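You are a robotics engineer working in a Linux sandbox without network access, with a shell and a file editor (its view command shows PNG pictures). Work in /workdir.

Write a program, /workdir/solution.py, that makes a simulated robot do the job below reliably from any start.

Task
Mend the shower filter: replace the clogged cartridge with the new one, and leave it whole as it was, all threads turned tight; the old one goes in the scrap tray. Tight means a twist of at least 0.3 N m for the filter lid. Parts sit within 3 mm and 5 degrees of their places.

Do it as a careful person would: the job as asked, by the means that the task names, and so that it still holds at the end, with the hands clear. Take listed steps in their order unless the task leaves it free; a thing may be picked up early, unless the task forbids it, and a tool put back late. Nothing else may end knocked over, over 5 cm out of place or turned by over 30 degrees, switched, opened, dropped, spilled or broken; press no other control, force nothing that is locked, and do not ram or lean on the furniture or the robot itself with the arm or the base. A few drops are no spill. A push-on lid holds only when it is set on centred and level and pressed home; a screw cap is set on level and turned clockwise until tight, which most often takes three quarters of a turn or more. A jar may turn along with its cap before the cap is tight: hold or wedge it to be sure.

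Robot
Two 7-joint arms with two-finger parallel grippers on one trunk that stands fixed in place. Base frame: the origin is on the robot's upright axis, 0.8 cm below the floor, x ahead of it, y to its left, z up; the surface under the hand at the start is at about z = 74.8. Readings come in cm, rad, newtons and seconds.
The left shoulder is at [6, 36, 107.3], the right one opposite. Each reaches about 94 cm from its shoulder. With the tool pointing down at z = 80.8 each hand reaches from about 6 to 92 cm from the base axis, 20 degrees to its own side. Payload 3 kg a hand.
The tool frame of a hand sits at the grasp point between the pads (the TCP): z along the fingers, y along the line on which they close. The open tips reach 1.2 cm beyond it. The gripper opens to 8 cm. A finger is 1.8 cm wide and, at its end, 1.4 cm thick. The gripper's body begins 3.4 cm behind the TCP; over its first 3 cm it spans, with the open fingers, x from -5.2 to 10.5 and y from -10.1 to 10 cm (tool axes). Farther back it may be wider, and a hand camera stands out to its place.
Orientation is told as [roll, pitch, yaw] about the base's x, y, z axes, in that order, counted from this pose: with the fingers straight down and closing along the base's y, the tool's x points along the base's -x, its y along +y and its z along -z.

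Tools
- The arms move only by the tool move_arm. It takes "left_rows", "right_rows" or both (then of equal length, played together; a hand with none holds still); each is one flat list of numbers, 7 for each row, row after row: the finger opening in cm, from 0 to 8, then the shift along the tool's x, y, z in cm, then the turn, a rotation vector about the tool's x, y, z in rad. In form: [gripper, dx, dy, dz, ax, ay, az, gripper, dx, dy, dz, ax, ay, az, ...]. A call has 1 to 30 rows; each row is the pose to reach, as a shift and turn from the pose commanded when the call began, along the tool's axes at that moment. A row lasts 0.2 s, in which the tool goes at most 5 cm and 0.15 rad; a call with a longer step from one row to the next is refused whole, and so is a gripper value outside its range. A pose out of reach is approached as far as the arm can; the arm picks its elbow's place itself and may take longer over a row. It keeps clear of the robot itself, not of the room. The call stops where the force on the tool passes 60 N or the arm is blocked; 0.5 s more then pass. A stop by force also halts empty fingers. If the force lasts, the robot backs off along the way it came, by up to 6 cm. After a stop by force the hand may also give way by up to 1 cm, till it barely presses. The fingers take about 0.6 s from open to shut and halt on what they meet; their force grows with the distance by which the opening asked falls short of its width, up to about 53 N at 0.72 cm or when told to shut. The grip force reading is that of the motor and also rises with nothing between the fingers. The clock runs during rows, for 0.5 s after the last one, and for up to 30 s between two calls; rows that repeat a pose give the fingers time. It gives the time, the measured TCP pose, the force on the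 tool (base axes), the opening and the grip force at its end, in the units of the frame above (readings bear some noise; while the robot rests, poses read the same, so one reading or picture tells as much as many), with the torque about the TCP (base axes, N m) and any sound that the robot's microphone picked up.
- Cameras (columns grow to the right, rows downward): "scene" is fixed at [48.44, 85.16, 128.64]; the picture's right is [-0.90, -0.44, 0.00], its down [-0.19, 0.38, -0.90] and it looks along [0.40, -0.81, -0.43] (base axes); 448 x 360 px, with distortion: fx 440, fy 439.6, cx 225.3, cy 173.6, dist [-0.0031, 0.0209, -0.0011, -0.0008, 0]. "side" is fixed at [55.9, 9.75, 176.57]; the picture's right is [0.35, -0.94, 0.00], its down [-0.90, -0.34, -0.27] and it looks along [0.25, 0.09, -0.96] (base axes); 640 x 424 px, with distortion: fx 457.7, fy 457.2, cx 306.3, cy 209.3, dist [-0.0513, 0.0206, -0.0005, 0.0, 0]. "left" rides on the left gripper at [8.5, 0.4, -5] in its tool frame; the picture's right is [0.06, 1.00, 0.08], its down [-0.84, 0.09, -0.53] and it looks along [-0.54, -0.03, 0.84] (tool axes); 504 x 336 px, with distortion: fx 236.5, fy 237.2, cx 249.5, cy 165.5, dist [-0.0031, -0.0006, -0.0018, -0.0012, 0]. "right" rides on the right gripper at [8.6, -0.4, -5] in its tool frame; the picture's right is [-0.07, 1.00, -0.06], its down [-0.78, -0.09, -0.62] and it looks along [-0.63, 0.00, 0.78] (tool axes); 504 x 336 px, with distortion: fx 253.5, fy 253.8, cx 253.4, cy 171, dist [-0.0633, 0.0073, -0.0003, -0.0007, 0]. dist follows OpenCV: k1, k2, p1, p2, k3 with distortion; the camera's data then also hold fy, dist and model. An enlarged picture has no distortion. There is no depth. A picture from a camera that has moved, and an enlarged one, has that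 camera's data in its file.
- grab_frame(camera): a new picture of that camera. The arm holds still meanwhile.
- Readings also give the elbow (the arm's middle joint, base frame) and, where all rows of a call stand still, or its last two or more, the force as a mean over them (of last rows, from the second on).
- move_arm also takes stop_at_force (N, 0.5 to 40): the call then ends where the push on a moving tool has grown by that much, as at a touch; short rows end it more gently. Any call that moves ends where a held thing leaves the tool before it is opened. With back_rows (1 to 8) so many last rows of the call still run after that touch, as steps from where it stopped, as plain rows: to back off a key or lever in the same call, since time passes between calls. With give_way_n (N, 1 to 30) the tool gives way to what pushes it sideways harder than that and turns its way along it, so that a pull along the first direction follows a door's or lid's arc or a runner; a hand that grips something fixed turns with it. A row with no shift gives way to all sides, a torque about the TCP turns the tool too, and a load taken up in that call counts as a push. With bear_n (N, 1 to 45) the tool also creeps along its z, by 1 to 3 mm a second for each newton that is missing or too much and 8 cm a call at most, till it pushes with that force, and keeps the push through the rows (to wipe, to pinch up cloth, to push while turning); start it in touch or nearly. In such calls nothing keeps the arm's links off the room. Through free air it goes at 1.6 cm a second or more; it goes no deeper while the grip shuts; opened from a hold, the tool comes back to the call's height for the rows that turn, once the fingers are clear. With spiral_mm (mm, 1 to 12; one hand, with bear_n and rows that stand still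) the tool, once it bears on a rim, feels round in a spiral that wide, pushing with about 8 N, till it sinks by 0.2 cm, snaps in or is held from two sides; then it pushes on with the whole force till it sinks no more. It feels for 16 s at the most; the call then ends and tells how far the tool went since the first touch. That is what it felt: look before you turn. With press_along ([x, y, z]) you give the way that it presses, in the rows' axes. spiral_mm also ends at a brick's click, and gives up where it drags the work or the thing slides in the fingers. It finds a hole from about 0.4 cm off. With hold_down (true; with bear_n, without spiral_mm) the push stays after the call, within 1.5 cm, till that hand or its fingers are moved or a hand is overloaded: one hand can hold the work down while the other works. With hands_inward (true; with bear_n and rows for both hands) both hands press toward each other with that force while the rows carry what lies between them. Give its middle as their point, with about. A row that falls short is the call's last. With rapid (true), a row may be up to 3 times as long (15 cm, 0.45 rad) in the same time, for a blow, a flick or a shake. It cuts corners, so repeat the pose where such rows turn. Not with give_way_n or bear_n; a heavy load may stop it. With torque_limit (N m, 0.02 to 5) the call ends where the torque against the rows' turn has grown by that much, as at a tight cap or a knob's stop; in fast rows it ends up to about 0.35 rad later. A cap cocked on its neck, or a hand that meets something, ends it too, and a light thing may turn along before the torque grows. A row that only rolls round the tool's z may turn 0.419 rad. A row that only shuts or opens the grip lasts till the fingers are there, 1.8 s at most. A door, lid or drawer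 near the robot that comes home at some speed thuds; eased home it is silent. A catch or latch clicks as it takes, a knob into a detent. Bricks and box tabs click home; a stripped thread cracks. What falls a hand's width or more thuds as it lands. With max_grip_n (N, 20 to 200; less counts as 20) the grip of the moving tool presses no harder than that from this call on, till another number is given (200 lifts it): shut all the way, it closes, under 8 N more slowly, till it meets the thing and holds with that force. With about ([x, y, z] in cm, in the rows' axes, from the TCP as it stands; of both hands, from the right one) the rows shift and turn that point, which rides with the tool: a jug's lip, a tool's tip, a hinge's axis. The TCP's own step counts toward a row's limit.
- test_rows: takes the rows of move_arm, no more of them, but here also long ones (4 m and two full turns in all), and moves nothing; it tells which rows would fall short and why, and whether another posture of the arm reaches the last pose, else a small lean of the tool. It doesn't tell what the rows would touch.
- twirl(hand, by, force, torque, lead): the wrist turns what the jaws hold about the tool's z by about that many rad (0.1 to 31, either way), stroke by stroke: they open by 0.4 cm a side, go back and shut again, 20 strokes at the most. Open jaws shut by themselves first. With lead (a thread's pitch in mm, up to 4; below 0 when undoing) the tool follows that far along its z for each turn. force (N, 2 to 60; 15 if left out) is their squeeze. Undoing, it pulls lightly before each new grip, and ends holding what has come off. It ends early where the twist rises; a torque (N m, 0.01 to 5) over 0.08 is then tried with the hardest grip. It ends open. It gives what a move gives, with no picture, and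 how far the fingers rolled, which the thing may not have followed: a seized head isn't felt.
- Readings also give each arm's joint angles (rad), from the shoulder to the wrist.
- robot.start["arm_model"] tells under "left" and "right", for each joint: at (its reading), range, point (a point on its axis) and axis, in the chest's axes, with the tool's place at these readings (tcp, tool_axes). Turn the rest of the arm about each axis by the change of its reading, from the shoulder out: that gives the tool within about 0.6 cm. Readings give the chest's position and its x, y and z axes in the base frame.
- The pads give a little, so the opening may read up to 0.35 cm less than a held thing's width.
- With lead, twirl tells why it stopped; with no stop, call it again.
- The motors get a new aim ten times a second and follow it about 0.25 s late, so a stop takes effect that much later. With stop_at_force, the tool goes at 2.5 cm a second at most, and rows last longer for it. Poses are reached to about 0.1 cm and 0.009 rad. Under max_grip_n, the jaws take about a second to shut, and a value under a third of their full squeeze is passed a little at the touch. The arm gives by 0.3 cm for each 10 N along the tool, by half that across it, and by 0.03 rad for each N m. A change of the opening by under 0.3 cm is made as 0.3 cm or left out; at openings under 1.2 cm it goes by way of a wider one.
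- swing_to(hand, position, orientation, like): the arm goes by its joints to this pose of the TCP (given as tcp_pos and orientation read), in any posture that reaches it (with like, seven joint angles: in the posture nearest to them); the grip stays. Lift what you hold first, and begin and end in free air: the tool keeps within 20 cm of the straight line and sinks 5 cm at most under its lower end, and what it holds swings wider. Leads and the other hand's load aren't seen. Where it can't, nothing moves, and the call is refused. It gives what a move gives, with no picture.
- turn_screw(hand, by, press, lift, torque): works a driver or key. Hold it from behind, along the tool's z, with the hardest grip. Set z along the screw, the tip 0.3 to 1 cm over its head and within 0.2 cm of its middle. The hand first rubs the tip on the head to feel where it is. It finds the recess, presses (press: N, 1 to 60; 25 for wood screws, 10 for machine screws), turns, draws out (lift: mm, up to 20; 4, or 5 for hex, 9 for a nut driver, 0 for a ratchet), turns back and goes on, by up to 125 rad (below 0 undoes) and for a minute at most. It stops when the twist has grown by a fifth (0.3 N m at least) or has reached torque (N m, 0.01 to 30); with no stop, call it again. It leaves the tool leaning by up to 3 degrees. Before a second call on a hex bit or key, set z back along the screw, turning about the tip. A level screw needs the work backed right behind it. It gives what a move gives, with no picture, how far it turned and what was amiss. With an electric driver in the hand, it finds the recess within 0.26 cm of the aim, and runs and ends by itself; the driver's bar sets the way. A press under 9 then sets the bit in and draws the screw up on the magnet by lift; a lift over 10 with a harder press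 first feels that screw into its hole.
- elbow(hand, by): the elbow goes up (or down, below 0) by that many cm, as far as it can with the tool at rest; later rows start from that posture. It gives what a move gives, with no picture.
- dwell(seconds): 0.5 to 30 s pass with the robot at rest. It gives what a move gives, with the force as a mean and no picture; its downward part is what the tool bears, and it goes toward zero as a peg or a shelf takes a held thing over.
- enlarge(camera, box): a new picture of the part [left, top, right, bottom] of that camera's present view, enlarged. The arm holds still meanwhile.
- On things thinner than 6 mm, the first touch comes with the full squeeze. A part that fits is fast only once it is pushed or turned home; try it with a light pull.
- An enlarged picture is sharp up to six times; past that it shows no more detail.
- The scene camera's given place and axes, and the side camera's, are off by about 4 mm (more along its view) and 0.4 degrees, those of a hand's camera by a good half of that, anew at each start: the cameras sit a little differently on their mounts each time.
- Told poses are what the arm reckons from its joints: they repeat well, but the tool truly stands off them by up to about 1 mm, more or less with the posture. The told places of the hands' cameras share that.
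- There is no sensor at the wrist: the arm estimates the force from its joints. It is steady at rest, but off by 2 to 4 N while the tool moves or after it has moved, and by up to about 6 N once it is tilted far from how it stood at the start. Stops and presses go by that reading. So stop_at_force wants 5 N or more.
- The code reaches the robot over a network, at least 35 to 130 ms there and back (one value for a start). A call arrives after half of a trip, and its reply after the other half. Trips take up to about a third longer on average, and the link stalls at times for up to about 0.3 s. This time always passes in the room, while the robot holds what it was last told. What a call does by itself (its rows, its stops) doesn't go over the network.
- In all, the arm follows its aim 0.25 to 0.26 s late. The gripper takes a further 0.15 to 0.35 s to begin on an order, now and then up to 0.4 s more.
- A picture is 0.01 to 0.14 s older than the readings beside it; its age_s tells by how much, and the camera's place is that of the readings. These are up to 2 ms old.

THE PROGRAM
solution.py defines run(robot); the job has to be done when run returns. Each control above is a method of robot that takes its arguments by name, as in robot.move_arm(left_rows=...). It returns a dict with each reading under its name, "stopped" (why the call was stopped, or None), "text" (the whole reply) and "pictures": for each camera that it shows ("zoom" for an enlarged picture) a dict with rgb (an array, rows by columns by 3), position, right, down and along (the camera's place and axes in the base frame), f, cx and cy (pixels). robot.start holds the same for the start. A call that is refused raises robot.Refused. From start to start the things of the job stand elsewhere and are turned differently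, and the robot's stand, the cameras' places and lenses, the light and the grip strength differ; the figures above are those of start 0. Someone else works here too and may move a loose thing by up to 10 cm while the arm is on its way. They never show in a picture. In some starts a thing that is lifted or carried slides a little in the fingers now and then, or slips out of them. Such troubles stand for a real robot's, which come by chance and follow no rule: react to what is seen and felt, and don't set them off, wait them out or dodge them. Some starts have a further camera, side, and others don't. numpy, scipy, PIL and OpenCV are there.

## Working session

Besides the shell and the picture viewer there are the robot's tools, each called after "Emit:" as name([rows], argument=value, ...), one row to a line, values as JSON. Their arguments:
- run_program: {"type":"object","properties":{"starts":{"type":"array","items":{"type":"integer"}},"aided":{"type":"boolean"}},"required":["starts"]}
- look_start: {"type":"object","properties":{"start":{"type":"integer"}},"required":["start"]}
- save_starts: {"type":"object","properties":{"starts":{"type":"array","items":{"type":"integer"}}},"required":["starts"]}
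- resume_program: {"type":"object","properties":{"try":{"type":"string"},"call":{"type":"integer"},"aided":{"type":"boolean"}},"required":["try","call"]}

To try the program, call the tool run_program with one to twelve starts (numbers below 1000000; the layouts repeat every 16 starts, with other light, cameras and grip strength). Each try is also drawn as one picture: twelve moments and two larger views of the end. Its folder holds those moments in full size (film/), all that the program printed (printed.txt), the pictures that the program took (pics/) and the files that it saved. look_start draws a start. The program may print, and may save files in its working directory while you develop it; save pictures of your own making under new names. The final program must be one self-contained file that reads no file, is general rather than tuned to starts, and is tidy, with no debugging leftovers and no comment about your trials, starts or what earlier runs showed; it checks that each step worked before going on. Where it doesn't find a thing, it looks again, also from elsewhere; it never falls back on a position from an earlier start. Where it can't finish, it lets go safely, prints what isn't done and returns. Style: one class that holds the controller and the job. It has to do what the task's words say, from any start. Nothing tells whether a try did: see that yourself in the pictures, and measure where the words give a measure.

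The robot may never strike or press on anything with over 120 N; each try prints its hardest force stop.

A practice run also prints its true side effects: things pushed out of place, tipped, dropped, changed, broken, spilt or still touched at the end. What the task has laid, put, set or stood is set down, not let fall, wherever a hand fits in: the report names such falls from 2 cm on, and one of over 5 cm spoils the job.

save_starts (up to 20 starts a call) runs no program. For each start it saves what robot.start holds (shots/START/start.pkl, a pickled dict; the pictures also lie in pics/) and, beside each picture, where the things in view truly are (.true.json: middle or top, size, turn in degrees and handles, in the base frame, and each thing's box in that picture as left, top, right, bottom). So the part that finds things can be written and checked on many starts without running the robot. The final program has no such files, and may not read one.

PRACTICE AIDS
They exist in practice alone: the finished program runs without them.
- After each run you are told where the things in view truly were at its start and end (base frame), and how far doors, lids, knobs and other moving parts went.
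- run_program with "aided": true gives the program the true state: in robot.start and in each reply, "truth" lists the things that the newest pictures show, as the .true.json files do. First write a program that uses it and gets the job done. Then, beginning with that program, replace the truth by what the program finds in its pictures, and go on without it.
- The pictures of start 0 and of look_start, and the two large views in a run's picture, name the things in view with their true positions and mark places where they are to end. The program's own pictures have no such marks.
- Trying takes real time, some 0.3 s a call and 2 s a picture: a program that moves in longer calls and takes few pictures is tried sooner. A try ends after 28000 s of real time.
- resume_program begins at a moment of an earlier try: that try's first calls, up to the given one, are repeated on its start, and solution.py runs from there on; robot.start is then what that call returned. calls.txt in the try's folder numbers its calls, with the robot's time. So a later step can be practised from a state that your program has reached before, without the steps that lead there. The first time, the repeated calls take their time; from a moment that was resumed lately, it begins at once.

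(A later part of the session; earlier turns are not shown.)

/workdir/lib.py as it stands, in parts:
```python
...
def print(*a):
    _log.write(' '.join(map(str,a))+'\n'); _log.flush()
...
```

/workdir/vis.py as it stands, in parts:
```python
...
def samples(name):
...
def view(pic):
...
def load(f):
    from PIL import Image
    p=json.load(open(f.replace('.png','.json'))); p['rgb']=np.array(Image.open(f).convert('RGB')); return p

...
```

View /workdir/start0/pics/000_right.png

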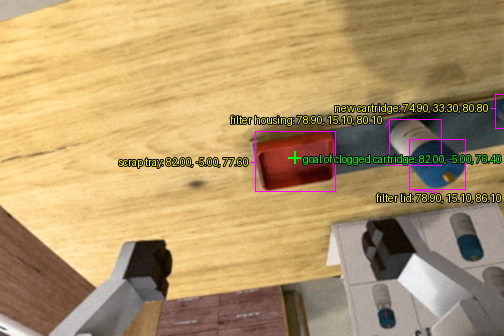

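```bash
cd /workdir && cat > src/a_head.py <<'EOF'
"""Mends a shower filter: lid off, old cartridge into the tray, new one in, lid on tight.

Lengths are in cm, angles in rad. A thing's pose is [foot (3), axis (3), size, lift], where lift
tells how far a lid or cartridge on the housing stands above its seat. A tool's pose is
[TCP (3), yaw, bank, lean]; with a lean above zero the fingers point along the yaw.
"""
from itertools import product
from types import SimpleNamespace

import cv2
import numpy as np
from scipy.linalg import null_space
from scipy.spatial.transform import Rotation

UP = np.array([0.0, 0.0, 1.0])
QUARTER = np.pi / 2

# The robot.
SIDE = {'right': -1, 'left': 1}
SHOULDER = np.array([6.0, 36.0, 107.3])
WRIST, REACH = 21.5, 77.0  # from the TCP back to the wrist, and from there to the shoulder
ROLL = 2.4  # how far the wrist rolls either way from the middle of its range
OPEN, TIP = 8.0, 1.2
HAND_OUTLINE = np.array([
    *product([-0.9, 0.9], [-4.7, 4.7], [TIP]),  # fingertips
    *product([0], [-6, 6], [-1.5]),  # knuckles
    *product([-2.4, 0, 2.4], np.linspace(-10, 10, 9), [-3.4, -8]),  # palm
    *product([-5.2], [-3, 0, 3], [-4.6, -8]),  # back of the hand
    *product([6.6, 10.6], [-2.2, 2.2], [-3.4, -6.6]),  # camera
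    *product([-4.5, 4.5], [-4, 0, 4], [-12, -16, -20, -24])])  # wrist
VANTAGES = [(62, 31, 0, 0), (54, 14, 0, 0), (60, 44, 0.7, 0), (68, 18, -0.7, 0.2)]  # x, y, yaw, lean

# The room. Heights count from the table, whose own height is felt.
TABLE = 74.8
BOARD, TRAY_FLOOR, TRAY_RIM, TRAY_RADIUS = 1.2, 1.6, 4.4, 8.0
TRAVEL_HEIGHT, SURVEY_HEIGHT = 22.0, 31.0
SEARCH_X, SEARCH_Y = (45, 97), (-66, 72)

# The filter at size 1. The housing goes by four names, after what it carries.
STATES = ['filter', 'clogged', 'housing', 'loaded', 'filter']
CARRIES = {'filter': 'lid', 'clogged': 'old', 'loaded': 'new'}
SEAT = {'lid': 6.9, 'old': 0.85, 'new': 0.85}
RIM, BODY_WIDTH, LEAD = 8.1, 5.75, 0.048
BLUE, BROWN, PLAIN = range(3)

# A shape has walls (radius, from, to, tint), rings (radius, height, the side from which the far
# half shows) and faces (radius, height, tint).
LID = ([(3.03, 0, 4.2, BLUE), (0.52, 4.9, 5.8, None)],
       [(3.03, 0, 0), (3.0, 4.2, 1), (0.5, 5.8, 1)], [(1.9, 4.45, BLUE)])
BODY = ([(2.9, 0.2, 6.9, PLAIN)], [(2.8, 0.05, -1)], [])
NECK = ([(2.6, 7.0, RIM, PLAIN)], [(2.9, 6.9, 0), (2.58, RIM, 0), (2.36, RIM, 0)], [])
MOUTH = ([(2.6, 7.0, RIM, PLAIN)], [(2.9, 6.9, 0), (2.58, RIM, 1), (2.36, RIM, 1)], [])
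OLD_HEAD, NEW_HEAD = (([(2.25, 8.85, 9.4, cap), (2.17, 7.3, 8.85, pleats)],
                       [(2.25, 8.85, 0), (2.24, 9.42, 1), (0.6, 9.6, 1)], [(1.4, 9.6, cap)])
                      for cap, pleats in ((PLAIN, BROWN), (BLUE, PLAIN)))
OLD_FOOT, NEW_FOOT = (([(2.25, 0.2, 0.75, cap), (2.17, 0.75, 7.3, pleats)],
                       [(2.25, 0.75, 0), (2.24, 0.18, -1)], [])
                      for cap, pleats in ((PLAIN, BROWN), (BLUE, PLAIN)))
KINDS = {name: SimpleNamespace(fixed=fixed, lifted=lifted, radius=radius, height=height, grip=grip, wall=wall)
         for name, fixed, lifted, radius, height, grip, wall in [
             ('lid', [LID], [], 3.03, 5.8, 3.1, 4.2),
             ('old', [OLD_FOOT, OLD_HEAD], [], 2.25, 9.6, 8.0, 9.4),
             ('new', [NEW_FOOT, NEW_HEAD], [], 2.25, 9.6, 8.0, 9.4),
             ('filter', [BODY], [LID], 3.03, 12.8, 10.1, 11.1),
             ('clogged', [BODY, NECK], [OLD_HEAD], 2.9, 10.45, 7.4, RIM),
             ('loaded', [BODY, NECK], [NEW_HEAD], 2.9, 10.45, 7.4, RIM),
             ('housing', [BODY, MOUTH], [], 2.9, RIM, 6.6, 6.9),
             ('flank', [BODY, NECK], [], 2.9, RIM, 6.6, 6.9)]}  # what shows of it under a load

# Matching scores, forces (N) and twists (N m).
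LIKELY, SURE = 0.4, 0.5
TOUCH, PRESS = 7, 46
LOOSE, SNUG, TIGHT = 0.3, 0.5, 0.8
SWING = 0.45  # half a stroke of the twisting hand while the other one holds the housing
ATTEMPTS = 10


class FilterMender:
    """The controller and the job. A step that goes wrong raises RuntimeError and is tried again."""

    def __init__(self, robot):
        self.robot = robot
        self.reading = robot.start
        self.jaws = dict.fromkeys(SIDE, OPEN)
        self.mounts = {}  # how far each hand's camera sits from its told place
        self.random = np.random.default_rng(0)
        self.samples = {kind: self.sample(kind) for kind in KINDS}
        self.table = TABLE
        self.size, self.size_doubt = 0.96, 0.04
        self.stage = 0  # index into STATES of what the housing was when this step began
        self.body = 'filter'  # what it is now
        self.things = {}  # poses of what is neither held nor in the tray
        self.load = None
        self.tray = self.home = self.bench = None
        self.held_strokes = 2

EOF
cat > src/b_vision.py <<'EOF'
    # ---------------------------------------------------------------- matching shapes to pictures

    @staticmethod
    def sample(kind):
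        """Outline points and tinted points as (radius, height, angle, side, sort, lifted).

        Angles of -1 and 1 are the limbs as the camera sees them, and 0 faces the camera.
        """
        edges, tints = [], []
        for shape in KINDS[kind].fixed + KINDS[kind].lifted:
            walls, rings, faces = shape
            lifted = shape in KINDS[kind].lifted
            base = SEAT[CARRIES[kind]] if lifted else 0
            for radius, low, high, tint in walls:
                heights = np.linspace(low, high, int(np.ceil((high - low) * 1.5)) + 2)[1:-1] + base
                edges += product([radius], heights, [-1, 1], [0], [1], [lifted])
                if tint is not None:
                    heights = np.linspace(low, high, 5)[1:-1] + base
                    tints += product([radius], heights, [-0.55, 0, 0.55], [0], [tint], [lifted])
            for radius, height, side in rings:
                count = 19 if radius > 1 else 7
                edges += [(radius, height + base, a, 0, 0, lifted) for a in np.linspace(-1, 1, count)[1::2]]
                if side:
                    far = np.linspace(1, 3, count + 6)[1::2]
                    edges += [(radius, height + base, (a + 2) % 4 - 2, side, 0, lifted) for a in far]
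            for radius, height, tint in faces:
                tints += [(radius, height + base, a, 1, tint, lifted) for a in np.arange(-2, 2, 0.5)]
        return np.array(edges, np.float32), np.array(tints, np.float32)

    def look(self, hand):
        """Takes a picture and works out its maps of edge directions and of tints."""
        picture = self.robot.grab_frame(camera=hand)['pictures'][hand]
        lens = np.array([[picture['f'], 0, picture['cx']],
                         [0, picture.get('fy', picture['f']), picture['cy']], [0, 0, 1]])
        distortion = np.array(picture.get('dist', [0] * 5), float)
        rgb = cv2.undistort(np.asarray(picture['rgb']), lens, distortion).astype(np.float32)
        edges = []
        for blur in (2.2, 0.8):
            smooth = cv2.GaussianBlur(np.log(rgb + 25), (0, 0), blur)
            across, down = (cv2.Sobel(smooth, -1, *way) * blur / 8 for way in ((1, 0), (0, 1)))
            power = (across ** 2 + down ** 2).sum(2) + 1e-9
            doubled = np.dstack([(across ** 2 - down ** 2).sum(2), 2 * (across * down).sum(2)])
            edges.append(doubled / (power + 0.05 * np.sqrt(power))[..., None])
        smooth = cv2.GaussianBlur(rgb, (0, 0), 1.0)
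        cool = (smooth[..., 2] - smooth[..., 0]) / (smooth[..., 2] + smooth[..., 0] + 10)
        light = smooth.mean(2) / np.median(smooth.mean(2))
        blue = np.clip((cool - 0.2) / 0.15, 0, 1)
        brown = np.clip((0.55 - light) / 0.15, 0, 1) * np.clip((-cool - 0.1) / 0.15, 0, 1)
        place = picture['position'] + self.axes(self.pose(hand)) @ self.mounts.get(hand, np.zeros(3))
        matrix = lens @ np.array([picture['right'], picture['down'], picture['along']])
        return SimpleNamespace(rgb=smooth, edges=edges, tints=np.dstack([blue, brown, 1 - blue]),
                               place=place.astype(np.float32), matrix=matrix.astype(np.float32))

    @staticmethod
    def project(view, points, poses):
        """Pixels, outline directions and visibility of a shape's points, one row for each pose."""
        radius, height, angle, side, sort, lifted = points.T
        axis = poses[:, 3:6] / np.linalg.norm(poses[:, 3:6], axis=1, keepdims=True)
        sight = view.place - poses[:, :3]
        above = (sight * axis).sum(1, keepdims=True)
        front = sight - above * axis
        distance = np.linalg.norm(front, axis=1, keepdims=True) + 1e-6
        front /= distance
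        radius = radius * poses[:, 6:7]
        height = (height + lifted * np.maximum(poses[:, 7:8], -0.3)) * poses[:, 6:7]
        limb = np.arccos(np.minimum(radius / distance, 1))
        turn = np.clip(angle, -1, 1) * limb + (angle - np.clip(angle, -1, 1)) * (np.pi - limb)
        cos, sin = np.cos(turn), np.sin(turn)
        foot, axis, front, flank = ((v @ view.matrix.T).T[:, :, None]
                                    for v in (-sight, axis, front, np.cross(axis, front)))
        ray = foot + height * axis + radius * (cos * front + sin * flank)
        x, y = ray[:2] / np.maximum(ray[2], 0.5)
        tangent = np.where(sort > 0, axis, cos * flank - sin * front)
        return x, y, tangent[0] - x * tangent[2], tangent[1] - y * tangent[2], side * (above - height) >= 0

    def score(self, view, kind, poses, fine):
        """How well each pose agrees with the picture's edges and tints."""
        poses = np.atleast_2d(poses).astype(np.float32)
        outline, tinted = self.samples[kind]
        x, y, dx, dy, seen = self.project(view, outline, poses)
        edge = cv2.remap(view.edges[fine], x, y, cv2.INTER_LINEAR)
        along = (edge[..., 0] * (dy * dy - dx * dx) - 2 * edge[..., 1] * dx * dy) / (dx * dx + dy * dy + 1e-9)
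        edge_score = (along * seen).sum(1) / seen.sum(1)
        x, y, _, _, seen = self.project(view, tinted, poses)
        wanted = tinted[:, 4].astype(int)
        tint = cv2.remap(view.tints, x, y, cv2.INTER_LINEAR)[:, np.arange(len(wanted)), wanted] * seen
        shares = [tint[:, wanted == one].sum(1) / seen[:, wanted == one].sum(1) for one in set(wanted)]
        return edge_score + 0.3 * np.prod(shares, axis=0)

    def fit(self, view, kind, pose, shifts, turns=(), lift=0.3):
        """The best pose near the given one, and its score; shifts and turns tell how near."""
        freedoms = [np.r_[shift, np.zeros(5)] for shift in shifts]
        for turn in turns:
            sway = np.cross(turn, pose[3:6])
            freedoms.append(np.r_[-sway * KINDS[kind].grip * self.size, sway, 0, 0])
        freedoms += [np.eye(8)[6] * self.size_doubt, np.eye(8)[7] * lift * (kind in CARRIES)]
        freedoms = np.array([way for way in freedoms if way.any()])
        pose = np.r_[pose[:6], self.size, pose[7]]
        mean, spread = np.zeros(len(freedoms)), np.eye(len(freedoms))
        for turn in range(18):
            tries = self.random.multivariate_normal(mean, spread, 150 if turn > 1 else 1000)
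            merit = self.score(view, kind, pose + tries @ freedoms, turn >= 5) - 0.002 * (tries ** 2).sum(1)
            best = tries[np.argsort(-merit)[:20]]
            spread = 0.2 * spread + 0.8 * (best - mean).T @ (best - mean) / len(best)
            mean = best.mean(0)
        pose = pose + mean @ freedoms
        pose[3:6] /= np.linalg.norm(pose[3:6])
        return pose, float(self.score(view, kind, pose, True)[0])

    def fit_resting(self, view, kind, pose, doubt):
        """Fits a thing at rest: plumb, and on the table, unless the picture says otherwise."""
        shifts = np.diag([doubt, doubt, 0.4])
        free, free_score = self.fit(view, kind, pose, shifts, 0.08 * null_space([pose[3:6]]).T)
        if not self.upright(pose) and not self.upright(free):
            return free, free_score
        start = pose if self.upright(pose) else free
        plumb, score = self.fit(view, kind, np.r_[start[:3], UP, start[6:]], shifts)
        if free_score > score + 0.05:
            return free, free_score
        if self.mounts and abs(plumb[2] - self.table) < 0.5:
            plumb[2] = self.table
            return self.fit(view, kind, plumb, 0.15 * np.eye(3)[:2], lift=0.15)
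        return plumb, score

    @staticmethod
    def upright(pose):
        return pose[5] > np.cos(0.12)

    def along(self, pose, height):
        """The point of a thing's axis at that height over its foot."""
        return pose[:3] + pose[3:6] * height * self.size

EOF
```

```text
(no output)
```

```bash
cd /workdir && sed -i 's/\[(3.03, 0, 0), (3.0, 4.2, 1)/[(3.03, 0, -1), (3.0, 4.2, 1)/' src/a_head.py && cat > src/c_finding.py <<'EOF'
    # ---------------------------------------------------------------- finding things

    def guesses(self, kind):
        """Batches of poses in which a thing may have come to rest."""
        shape = KINDS[kind]
        spots = np.array(list(product(range(*SEARCH_X), range(*SEARCH_Y))), float)
        postures = [(UP, shape.height / 2)]
        for heading in np.arange(0, np.pi if kind in ('old', 'new') else 2 * np.pi, np.pi / 12):
            flat = np.array([np.cos(heading), np.sin(heading), 0])
            postures.append((flat, shape.radius))
            if kind == 'lid':
                postures.append((0.47 * flat - 0.88 * UP, 2.8))  # on its stub and shoulder
        for axis, height in postures:
            foot = (self.table + BOARD / 3) * UP + (height * UP - axis * shape.height / 2) * self.size
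            yield np.pad(spots, ((0, 0), (0, 6))) + np.r_[foot, axis, self.size, 0]
        if kind in SEAT and self.body != 'filter':
            perch = self.along(self.things[self.body], KINDS[self.body].height - 1)
            scatter = self.random.normal(size=(len(spots), 8)) * [1, 1, 1, 0.25, 0.25, 0, 0, 0]
            poses = np.r_[perch, UP, self.size, 0] + scatter
            poses[:, 3:6] /= np.linalg.norm(poses[:, 3:6], axis=1, keepdims=True)
            yield poses

    def candidates(self, view, kind):
        """The likeliest poses of a thing in a picture, apart from where other things are."""
        poses, scores = zip(*((batch, self.score(view, kind, batch, False)) for batch in self.guesses(kind)))
        poses, scores = np.vstack(poses), np.concatenate(scores)
        middles = poses[:, :3] + poses[:, 3:6] * KINDS[kind].height / 2 * self.size
        for other, pose in self.things.items():
            for height in np.linspace(2, KINDS[other].height - 2, 4):
                scores[np.linalg.norm(middles - self.along(pose, height), axis=1) < 3.5] = -1
        for _ in range(6):
            best = np.argmax(scores)
            yield self.fit_resting(view, kind, poses[best], 0.6)
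            alike = poses[:, 3:6] @ poses[best, 3:6] > 0.7
            scores[alike & (np.linalg.norm(middles - middles[best], axis=1) < 2.5)] = -1

    def find(self, kinds, views):
        """Finds one thing that is of one of these kinds, and makes sure of it from close by."""
        seen = [found for view in views for kind in kinds for found in self.candidates(view, kind)]
        for pose, score in sorted(seen, key=lambda found: -found[1])[:3]:
            if score < LIKELY:
                break
            view = self.overlook(self.along(pose, KINDS[kinds[0]].height / 2))
            fits = {kind: self.fit_resting(view, kind, pose, 0.6) for kind in kinds}
            kind = max(fits, key=lambda name: fits[name][1])
            if fits[kind][1] > SURE:
                self.things[kind] = fits[kind][0]
                return kind
        return None

    def find_tray(self, views):
        """Finds the red tray, and makes sure of it from close by."""
        for view in views:
            rough = self.red_box(view)
            close = None if rough is None else self.red_box(self.overlook(rough))
            if close is not None:
                self.tray = close
                return 'tray'
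        return None

    def red_box(self, view):
        """The middle of a red patch of the tray's size that lies wholly in the picture."""
        cell = 0.25
        x, y = np.meshgrid(np.arange(*SEARCH_X, cell), np.arange(*SEARCH_Y, cell))
        level = np.full_like(x, self.table + (BOARD + TRAY_RIM) / 2)
        ray = ((np.dstack([x, y, level]) - view.place) @ view.matrix.T).astype(np.float32)
        plan = cv2.remap(view.rgb, ray[..., :2] / np.maximum(ray[..., 2:], 0.5), None, cv2.INTER_LINEAR)
        redness = (plan[..., 0] - plan[..., 1]) / (plan[..., 0] + plan[..., 1] + 10)
        seen = cv2.erode(plan.any(2).astype(np.uint8), np.ones((5, 5))) > 0
        for excess in (0.15, 0.2, 0.11, 0.26):
            red = (redness > np.median(redness[seen]) + excess).astype(np.uint8)
            red = cv2.morphologyEx(red, cv2.MORPH_OPEN, np.ones((5, 5)))
            for patch in cv2.findContours(red, cv2.RETR_EXTERNAL, cv2.CHAIN_APPROX_NONE)[0]:
                middle, sides, _ = cv2.minAreaRect(patch)
                short, long = np.sort(sides) * cell
                whole = seen[patch[:, 0, 1], patch[:, 0, 0]].all()
                if whole and 7 < short < 15 and 11 < long < 19 and cv2.contourArea(patch) > 0.6 * np.prod(sides):
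                    return np.array(middle) * cell + (SEARCH_X[0], SEARCH_Y[0])
        return None

    def take_stock(self):
        """Finds the housing, the loose parts and the tray, looking from elsewhere if need be."""
        surveys = []

        def seek(name, finder):
            for index, vantage in enumerate(VANTAGES):
                if index == len(surveys):
                    for hand in SIDE:
                        self.rest(hand)
                    for hand in SIDE:
                        self.rest(hand, vantage)
                    surveys.append([self.look(hand) for hand in SIDE])
                found = finder(surveys[index])
                if found:
                    return found
            raise RuntimeError(f'the {name} is not to be seen')

        self.things = {}
        states = STATES[self.stage:self.stage + 2] if self.mounts else ['filter']
        self.body = seek('housing', lambda views: self.find(states, views))
        if self.body != 'filter':
            seek('lid', lambda views: self.find(['lid'], views))
        if self.stage <= 2 and self.body != 'loaded':
            seek('new cartridge', lambda views: self.find(['new'], views))
        if self.stage == 1 and self.body == 'housing':
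            seek('old cartridge', lambda views: self.find(['old'], views))
        if self.stage <= 1:
            seek('tray', self.find_tray)

    def confirm(self, hand, kind, doubt=0.5):
        """Looks whether a thing is still about where it was, and notes its pose."""
        pose, score = self.fit_resting(self.look(hand), kind, self.things[kind], doubt)
        if score < SURE:
            raise RuntimeError(f'the {kind} is not where it was')
        self.things[kind] = pose
        return pose

    def calibrate(self):
        """Works out where each camera truly sits by seeing the filter from two sides."""
        mounts = {}
        for hand in SIDE:
            equations, places = [], []
            for turn in (-1.2, 1.2):
                over = self.along(self.things['filter'], KINDS['filter'].height + 3.5)
                self.travel(hand, np.r_[over, self.mid_yaw(hand, over) - SIDE[hand] * turn, 0, 0])
                places.append(self.confirm(hand, 'filter')[:3] - self.table * UP)
                equations.append(np.c_[np.eye(3)[:, :2], -self.axes(self.pose(hand))])
            mounts[hand] = np.linalg.lstsq(np.vstack(equations), np.concatenate(places), rcond=None)[0][2:]
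            if np.linalg.norm(mounts[hand]) > 1.3:
                raise RuntimeError('the views of the filter do not agree')
        self.mounts = mounts

EOF
cat > src/d_motion.py <<'EOF'
    # ---------------------------------------------------------------- moving the arms

    @staticmethod
    def axes(tool):
        """The tool's x, y and z as columns."""
        return Rotation.from_euler('ZXY', tool[3:] * [1, 1, -1]).as_matrix() * [-1, 1, -1]

    @staticmethod
    def from_shoulder(hand, place):
        return place - (SHOULDER * [1, SIDE[hand], 1])[:len(place)]

    def bearing(self, hand, place):
        ahead, aside = self.from_shoulder(hand, place[:2])
        return np.arctan2(aside, ahead)

    def mid_yaw(self, hand, place):
        """The yaw in the middle of the wrist's range."""
        return self.bearing(hand, place) - 0.8 * SIDE[hand]

    def unwrap(self, hand, place, yaw):
        middle = self.mid_yaw(hand, place)
        return middle + (yaw - middle + np.pi) % (2 * np.pi) - np.pi

    def yaws(self, hand, place, wish):
        """Yaws within the wrist's range, the nearest to the wish first."""
        middle = self.mid_yaw(hand, place)
        options = np.clip(wish + 0.3 * np.arange(-16, 17), middle - ROLL, middle + ROLL)
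        return sorted(set(options), key=lambda yaw: abs(yaw - wish))

    def reaches(self, hand, tool):
        wrist = tool[:3] - WRIST * self.axes(tool)[:, 2]
        return np.linalg.norm(self.from_shoulder(hand, wrist)) < REACH

    def pose(self, hand):
        place = np.array(self.reading[hand + '_tcp_pos'], float)
        yaw, bank, pitch = Rotation.from_euler('xyz', self.reading[hand + '_orientation']).as_euler('ZXY')
        return np.r_[place, self.unwrap(hand, place, yaw), bank, -pitch]

    @staticmethod
    def raised(tool, by):
        return tool + by * np.eye(6)[2]

    def send(self, hand, rows, **options):
        """Plays rows of shifts and turns with the jaws as they are; tells why the arm stopped."""
        rows = [float(value) for row in rows for value in (self.jaws[hand], *row)]
        self.reading = self.robot.move_arm(**{hand + '_rows': rows}, **options)
        if self.load and self.jaws[hand] == 0 and self.reading[hand + '_opening'] < self.load.width - 1.5:
            raise RuntimeError(f'the {self.load.kind} has slipped out')
        return self.reading['stopped']

    def follow(self, hand, stops, pace=4.0, turn=0.1, **options):
        """Goes through these tool poses, at most pace and turn a row; tells why it stopped short."""
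        stops = list(stops)
        for _ in range(12):
            here = last = self.pose(hand)
            inverse, rows = self.axes(here).T, []
            while stops and len(rows) < 24:
                gap = stops[0] - last
                count = np.ceil(max(np.linalg.norm(gap[:3]) / pace, np.abs(gap[3:]).sum() / turn))
                last = stops.pop(0) if count <= 1 else last + gap / count
                rotation = Rotation.from_matrix(inverse @ self.axes(last))
                rows.append(np.r_[inverse @ (last - here)[:3], rotation.as_rotvec()])
            stopped = self.send(hand, rows, **options)
            if stopped or not stops:
                return stopped
        return 'the arm does not follow'

    def move(self, hand, *stops, pace=4.0):
        """Goes through tool poses in free air."""
        stopped = self.follow(hand, stops, pace)
        miss = self.pose(hand) - stops[-1]
        if stopped or np.linalg.norm(miss[:3]) > 1.0:
            raise RuntimeError(f'the {hand} hand fell short: {stopped or "out of reach"}')

    def nudge(self, hand, rise=0.0, yaw=0.0):
        """A small step from the pose last asked for, so that any push on the work stays."""
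        return self.follow(hand, [self.pose(hand) + [0, 0, rise, yaw, 0, 0]], 0.4, 0.02)

    def roll(self, hand, yaw, lead=0.0, turn=0.4):
        """Rolls an upright tool to that yaw, rising by lead for each radian anticlockwise."""
        by = yaw - self.pose(hand)[3]
        shares = np.linspace(0, 1, int(abs(by) / turn) + 2)[1:]
        if self.send(hand, np.outer(shares, [0, 0, -by * lead, 0, 0, -by])):
            raise RuntimeError(f'the {hand} hand could not turn: {self.reading["stopped"]}')

    def feel(self, hand, goal, pace=0.3):
        """Goes gently toward a pose; tells whether it met something. One stop alone may be noise."""
        last = None
        for _ in range(8):
            if not self.follow(hand, [goal], pace, stop_at_force=TOUCH):
                return False
            here = self.pose(hand)[:3]
            if last is not None and np.linalg.norm(here - last) < 0.2:
                break
            last, pace = here, 0.2
        return True

    def travel(self, hand, goal):
        """Takes an empty hand to a pose over the top of everything, the other one making room."""
        other = 'left' if hand == 'right' else 'right'
        if self.jaws[other] == OPEN:
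            self.rest(other)
        self.hop(hand, goal)

    def hop(self, hand, goal):
        here = self.pose(hand)
        if np.abs(goal - here).max() > 0.15:
            high = [self.raised(end, max(self.table + TRAVEL_HEIGHT - end[2], 0)) for end in (here, goal)]
            self.move(hand, *high, goal)

    def rest(self, hand, vantage=VANTAGES[0]):
        x, y, yaw, lean = vantage
        self.hop(hand, np.array([x, y * SIDE[hand], self.table + SURVEY_HEIGHT, yaw * SIDE[hand], 0, lean]))

    def overlook(self, place):
        """A close view of a place from the nearer hand."""
        hand = 'left' if place[1] > 0 else 'right'
        way = self.from_shoulder(hand, place[:2])
        distance = np.linalg.norm(way)
        spot = place[:2] - way / distance * max(3, distance - REACH + 2)
        self.travel(hand, np.r_[spot, self.table + TRAVEL_HEIGHT, self.bearing(hand, spot), 0, 0])
        return self.look(hand)

    def set_jaws(self, hand, opening):
        self.jaws[hand] = opening
        self.send(hand, np.zeros((3, 6)))
        return self.reading[hand + '_opening']

    def grip(self, hand, width):
        """Shuts the jaws on something that is about so wide at size 1."""
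        opening = self.set_jaws(hand, 0)
        if abs(opening - width * self.size) > 0.85:
            raise RuntimeError(f'the {hand} hand has no proper grip')
        return opening

EOF
```

```text
(no output)
```

```bash
cd /workdir && cat > src/e_handling.py <<'EOF'
    # ---------------------------------------------------------------- taking and setting down

    def lowest(self, tool, outline, floor=0.2, skip=None):
        """The least height of the TCP at which these points of the tool clear the table and all things."""
        discs = [(self.tray, TRAY_RADIUS, self.table + TRAY_RIM)]
        for kind, pose in self.things.items():
            radius = KINDS[kind].radius * self.size
            for height in np.linspace(0, KINDS[kind].height + pose[7], 0 if kind == skip else 5):
                point = self.along(pose, height)
                discs.append((point[:2], radius, point[2] + radius * np.hypot(*pose[3:5])))
        points = outline @ self.axes(tool).T
        ground = np.full(len(points), self.table + floor)
        for middle, radius, top in discs:
            over = np.linalg.norm(points[:, :2] + tool[:2] - middle, axis=1) < radius + 1
            ground[over] = np.maximum(ground[over], top + 0.3)
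        return (ground - points[:, 2]).max()

    def crowding(self, tool, skip=None):
        """How deep the hand would stick in things at that pose."""
        return max(self.lowest(tool, HAND_OUTLINE, skip=skip) - tool[2], 0)

    def load_outline(self):
        """Both ends of the held thing in the tool's axes."""
        shape, pose = KINDS[self.load.kind], self.load.pose
        angles = np.arange(12) * np.pi / 6
        ring = np.c_[np.cos(angles), np.sin(angles)] @ null_space([pose[3:6]]).T * shape.radius * self.size
        return np.vstack([ring + self.along(pose, height) for height in (0, shape.wall)])

    def best_grip(self, kind, goal, wind_up):
        """The handiest hand and pose to take a thing with, and whether that hand gets it to the goal."""
        pose = self.things[kind]
        place = self.along(pose, KINDS[kind].grip)
        options = []
        for hand in SIDE:
            middle = self.mid_yaw(hand, place)
            if self.upright(pose):
                wish = middle + ROLL if wind_up else self.bearing(hand, place)
                yaws, leans = self.yaws(hand, place, wish), [0, 0.12, 0.24, 0.36, 0.48, 0.6]
            else:  # the camera goes on the side of the thing's head, so that leaning back stands it up
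                wish = self.unwrap(hand, place, np.arctan2(-pose[4], -pose[3]))
                yaws, leans = [np.clip(wish, middle - ROLL - 0.3, middle + ROLL + 0.3)], [0.45, 0.2, 0, -0.3, -0.6]
            for yaw, lean in product(yaws, leans):
                tool = np.r_[place, yaw, 0, lean]
                if self.reaches(hand, tool):
                    serves = self.reaches(hand, np.r_[goal, place[2], self.bearing(hand, goal), 0, lean])
                    cost = (5 * self.crowding(tool, kind) + 6 * abs(lean - leans[0]) - 0.02 * SIDE[hand] * place[1]
                            + (abs(yaw - wish) / 4 + 5 * (not serves) if self.upright(pose) else 8 * abs(yaw - wish)))
                    options.append((cost, hand, tool, serves and self.upright(pose)))
        return min(options, key=lambda option: option[0], default=(np.inf, None, None, False))

    def take(self, kind, goal, wind_up=False):
        """Grips a loose thing and lifts it; gives the hand, and whether it can go on to the goal."""
        choices = [self.things[kind]]
        if kind in ('old', 'new') and choices[0][5] < 0.5:  # a cartridge's two ends are alike
            choices.append(np.r_[self.along(choices[0], KINDS[kind].height), -choices[0][3:6], choices[0][6:]])
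        grips = []
        for self.things[kind] in choices:
            grips.append((*self.best_grip(kind, goal, wind_up), self.things[kind]))
        _, hand, tool, serves, self.things[kind] = min(grips, key=lambda grip: grip[0])
        if hand is None:
            raise RuntimeError(f'the {kind} is out of reach')
        self.close_on(hand, kind, tool, KINDS[kind].grip)
        opening = self.grip(hand, 2 * KINDS[kind].radius)
        if self.size_doubt:
            self.size, self.size_doubt = opening / (2 * KINDS[kind].radius), 0
        self.bear(hand, kind, self.things.pop(kind))
        self.lift()
        return hand, serves

    def close_on(self, hand, kind, tool, height):
        """Brings the open fingers round a thing at that height, looking at it on the way."""
        def aim():
            return np.r_[self.along(self.things[kind], height), tool[3:]]

        above = self.raised(aim(), 6)
        self.travel(hand, above)
        self.confirm(hand, kind)
        self.move(hand, self.raised(aim(), 4.5))
        if self.feel(hand, aim(), 0.5) and self.pose(hand)[2] > aim()[2] + 0.8:
            raise RuntimeError(f'the fingers met something over the {kind}')
        self.confirm(hand, kind, 0.25)
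        if np.linalg.norm((aim() - self.pose(hand))[:2]) > 0.3:
            self.move(hand, np.r_[aim()[:2], self.pose(hand)[2], tool[3:]])

    def bear(self, hand, kind, pose):
        """Notes that the hand has just shut on a thing that was at that pose."""
        tool = self.pose(hand)
        self.load = SimpleNamespace(hand=hand, kind=kind, width=self.reading[hand + '_opening'], source=tool,
                                    stood=self.upright(pose), pose=None, firm=True)
        self.note_load(pose)
        self.load.pose[[1, 4]] = 0  # the jaws centre it

    def note_load(self, pose):
        tool = self.pose(self.load.hand)
        self.load.pose = np.r_[(pose[:3] - tool[:3]) @ self.axes(tool), pose[3:6] @ self.axes(tool), pose[6:]]

    def load_pose(self):
        tool, pose = self.pose(self.load.hand), self.load.pose
        return np.r_[tool[:3] + self.axes(tool) @ pose[:3], self.axes(tool) @ pose[3:6], pose[6:]]

    def watch_load(self):
        """Looks whether the load has slid in the fingers, and notes how it sits now."""
        load = self.load
        view, pose = self.look(load.hand), self.load_pose()
        ahead, across, down = self.axes(self.pose(load.hand)).T
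        steady, steady_score = self.fit(view, load.kind, pose, [0.1 * ahead, 0.05 * across, 0.1 * down], lift=0.1)
        slid, slid_score = self.fit(view, load.kind, pose - 0.6 * np.eye(8)[2],
                                    [0.3 * ahead, 0.05 * across, 0.8 * UP], [0.12 * across], lift=0.1)
        if max(steady_score, slid_score) < LIKELY:
            raise RuntimeError(f'the {load.kind} is not to be seen in the hand')
        self.note_load(slid if slid_score > steady_score + 0.04 else steady)
        if load.firm and -load.pose[:3] @ load.pose[3:6] > KINDS[load.kind].wall * self.size + 0.4:
            raise RuntimeError(f'the {load.kind} has slid to the fingertips')
        return view

    def lift(self):
        self.carry(self.pose(self.load.hand))
        return self.watch_load()

    def carry(self, goal):
        """Takes the load to just over a tool pose, no higher than the things on the way call for."""
        here = self.pose(self.load.hand)
        count = int(max(np.linalg.norm((goal - here)[:2]), np.abs(goal - here)[3:].sum() / 0.09)) + 2
        path = np.linspace(here, goal, count)
        outline = np.vstack([HAND_OUTLINE, self.load_outline()])
        least = np.pad([self.lowest(tool, outline, BOARD) + 0.7 for tool in path], 2, 'edge')
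        least = np.max([least[k:k + count] for k in range(5)], axis=0)
        path[:, 2] = np.minimum(np.maximum.accumulate(least), np.maximum.accumulate(least[::-1])[::-1])
        self.move(self.load.hand, *path, pace=1.5)

    def stance(self, spot, level):
        """The tool pose that stands the load there (or lays it, if one turn of the hand won't do)."""
        load = self.load
        lean = np.arctan2(-load.pose[3], -load.pose[5])
        limit, slack = (-1.0, 0.45) if load.kind == 'lid' else (-QUARTER, 0.15)  # the hand meets the table
        lean = max(lean + QUARTER * (lean < limit - slack), limit)
        options = []
        for yaw in self.yaws(load.hand, spot, self.pose(load.hand)[3] if load.stood else SIDE[load.hand] * QUARTER):
            tool = np.array([0, 0, 0, yaw, 0, lean])
            outline = self.load_outline() @ self.axes(tool).T
            tool[:3] = np.r_[spot - outline[:, :2].mean(0), level - outline[:, 2].min()]
            if self.reaches(load.hand, tool):
                options.append(tool)
        return min(options, key=self.crowding, default=None)

    def spots(self, near):
        """Places on the bare table before the board, the nearest first."""
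        spots = np.array(list(product(self.bench + np.arange(-6, 3, 1.5), np.arange(-30, 31, 2))))
        return spots[np.argsort(np.linalg.norm(spots - near, axis=1))]

    def is_free(self, spot):
        angles = np.arange(12) * np.pi / 6
        ring = np.c_[np.cos(angles), np.sin(angles), 0 * angles]
        return self.lowest(np.r_[spot, 0, 0, 0, 0], np.vstack([2 * ring, 5 * ring])) < self.table + 1

    def set_aside(self, near):
        """Sets the load down on the table, as near to that place as there is room."""
        for spot in filter(self.is_free, self.spots(near)):
            tool = self.stance(spot, self.table)
            if tool is not None and self.crowding(tool) < 0.3:
                return self.set_down(spot, self.table)
        raise RuntimeError(f'there is no room for the {self.load.kind}')

    def bring_over(self, spot, level):
        """Carries the load to just over that place; gives the tool pose at which it will touch down."""
        tool = self.stance(spot, level)
        if tool is None:
            raise RuntimeError(f'the place for the {self.load.kind} is out of reach')
        self.carry(tool)
        return tool

    def set_down(self, spot, level):
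        self.bring_over(spot, level)
        self.watch_load()
        tool, hand = self.bring_over(spot, level), self.load.hand
        self.feel(hand, self.raised(tool, -2))
        if self.pose(hand)[2] > tool[2] + 0.6:
            self.watch_load()
            if self.pose(hand)[2] + (self.load_outline() @ self.axes(self.pose(hand))[2]).min() > level + 0.8:
                raise RuntimeError(f'something is in the way under the {self.load.kind}')
        self.release(self.load.kind, self.load_pose())

    def release(self, kind, pose):
        """Lets go of what now stands at that pose, sees that it clings to no pad, and rises."""
        hand, width = self.load.hand, self.load.width
        self.load, self.things[kind] = None, pose
        for turn in (0.15, -0.3, 0.15, 0):
            self.set_jaws(hand, OPEN)
            if not self.upright(pose):
                break
            tool = self.pose(hand)
            aside = (self.confirm(hand, kind, 0.4)[:3] - tool[:3]) @ self.axes(tool)[:, 1]
            if abs(aside) < (OPEN - width) / 2 - 0.25 or not turn:
                break
            self.nudge(hand, yaw=turn)
            self.set_jaws(hand, 0)
        self.move(hand, self.raised(self.pose(hand), 6), pace=1.5)

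    def fetch(self, kind, goal, wind_up=False):
        """Gets a thing upright into a hand that reaches the goal, by way of the table if need be."""
        for _ in range(4):
            hand, serves = self.take(kind, goal, wind_up)
            if serves:
                return hand
            stood = self.load.stood
            self.set_aside((self.bench - 3, 0 if stood else 14 * SIDE[hand]))
            if not stood:
                self.take_stock()
        raise RuntimeError(f'the {kind} does not stay upright')

    def let_go(self):
        """After a setback: sets down what is still held, opens both hands and takes them clear."""
        load = self.load
        if load and self.reading[load.hand + '_opening'] > 0.5:
            load.firm, load.width = False, self.reading[load.hand + '_opening']
            try:
                if np.linalg.norm((self.pose(load.hand) - load.source)[:2]) > 1:
                    self.watch_load()
                    self.set_aside(self.pose(load.hand)[:2])
            except RuntimeError as setback:
                print(f'While setting down: {setback}.')
            if self.load:
                self.load, tool = None, self.pose(load.hand)
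                self.feel(load.hand, self.raised(tool, self.table + TIP + 1 - tool[2]), 0.5)
        self.load = None
        for hand in SIDE:
            if self.jaws[hand] != OPEN:
                self.set_jaws(hand, OPEN)
            self.rest(hand)

EOF
```

```text
(no output)
```

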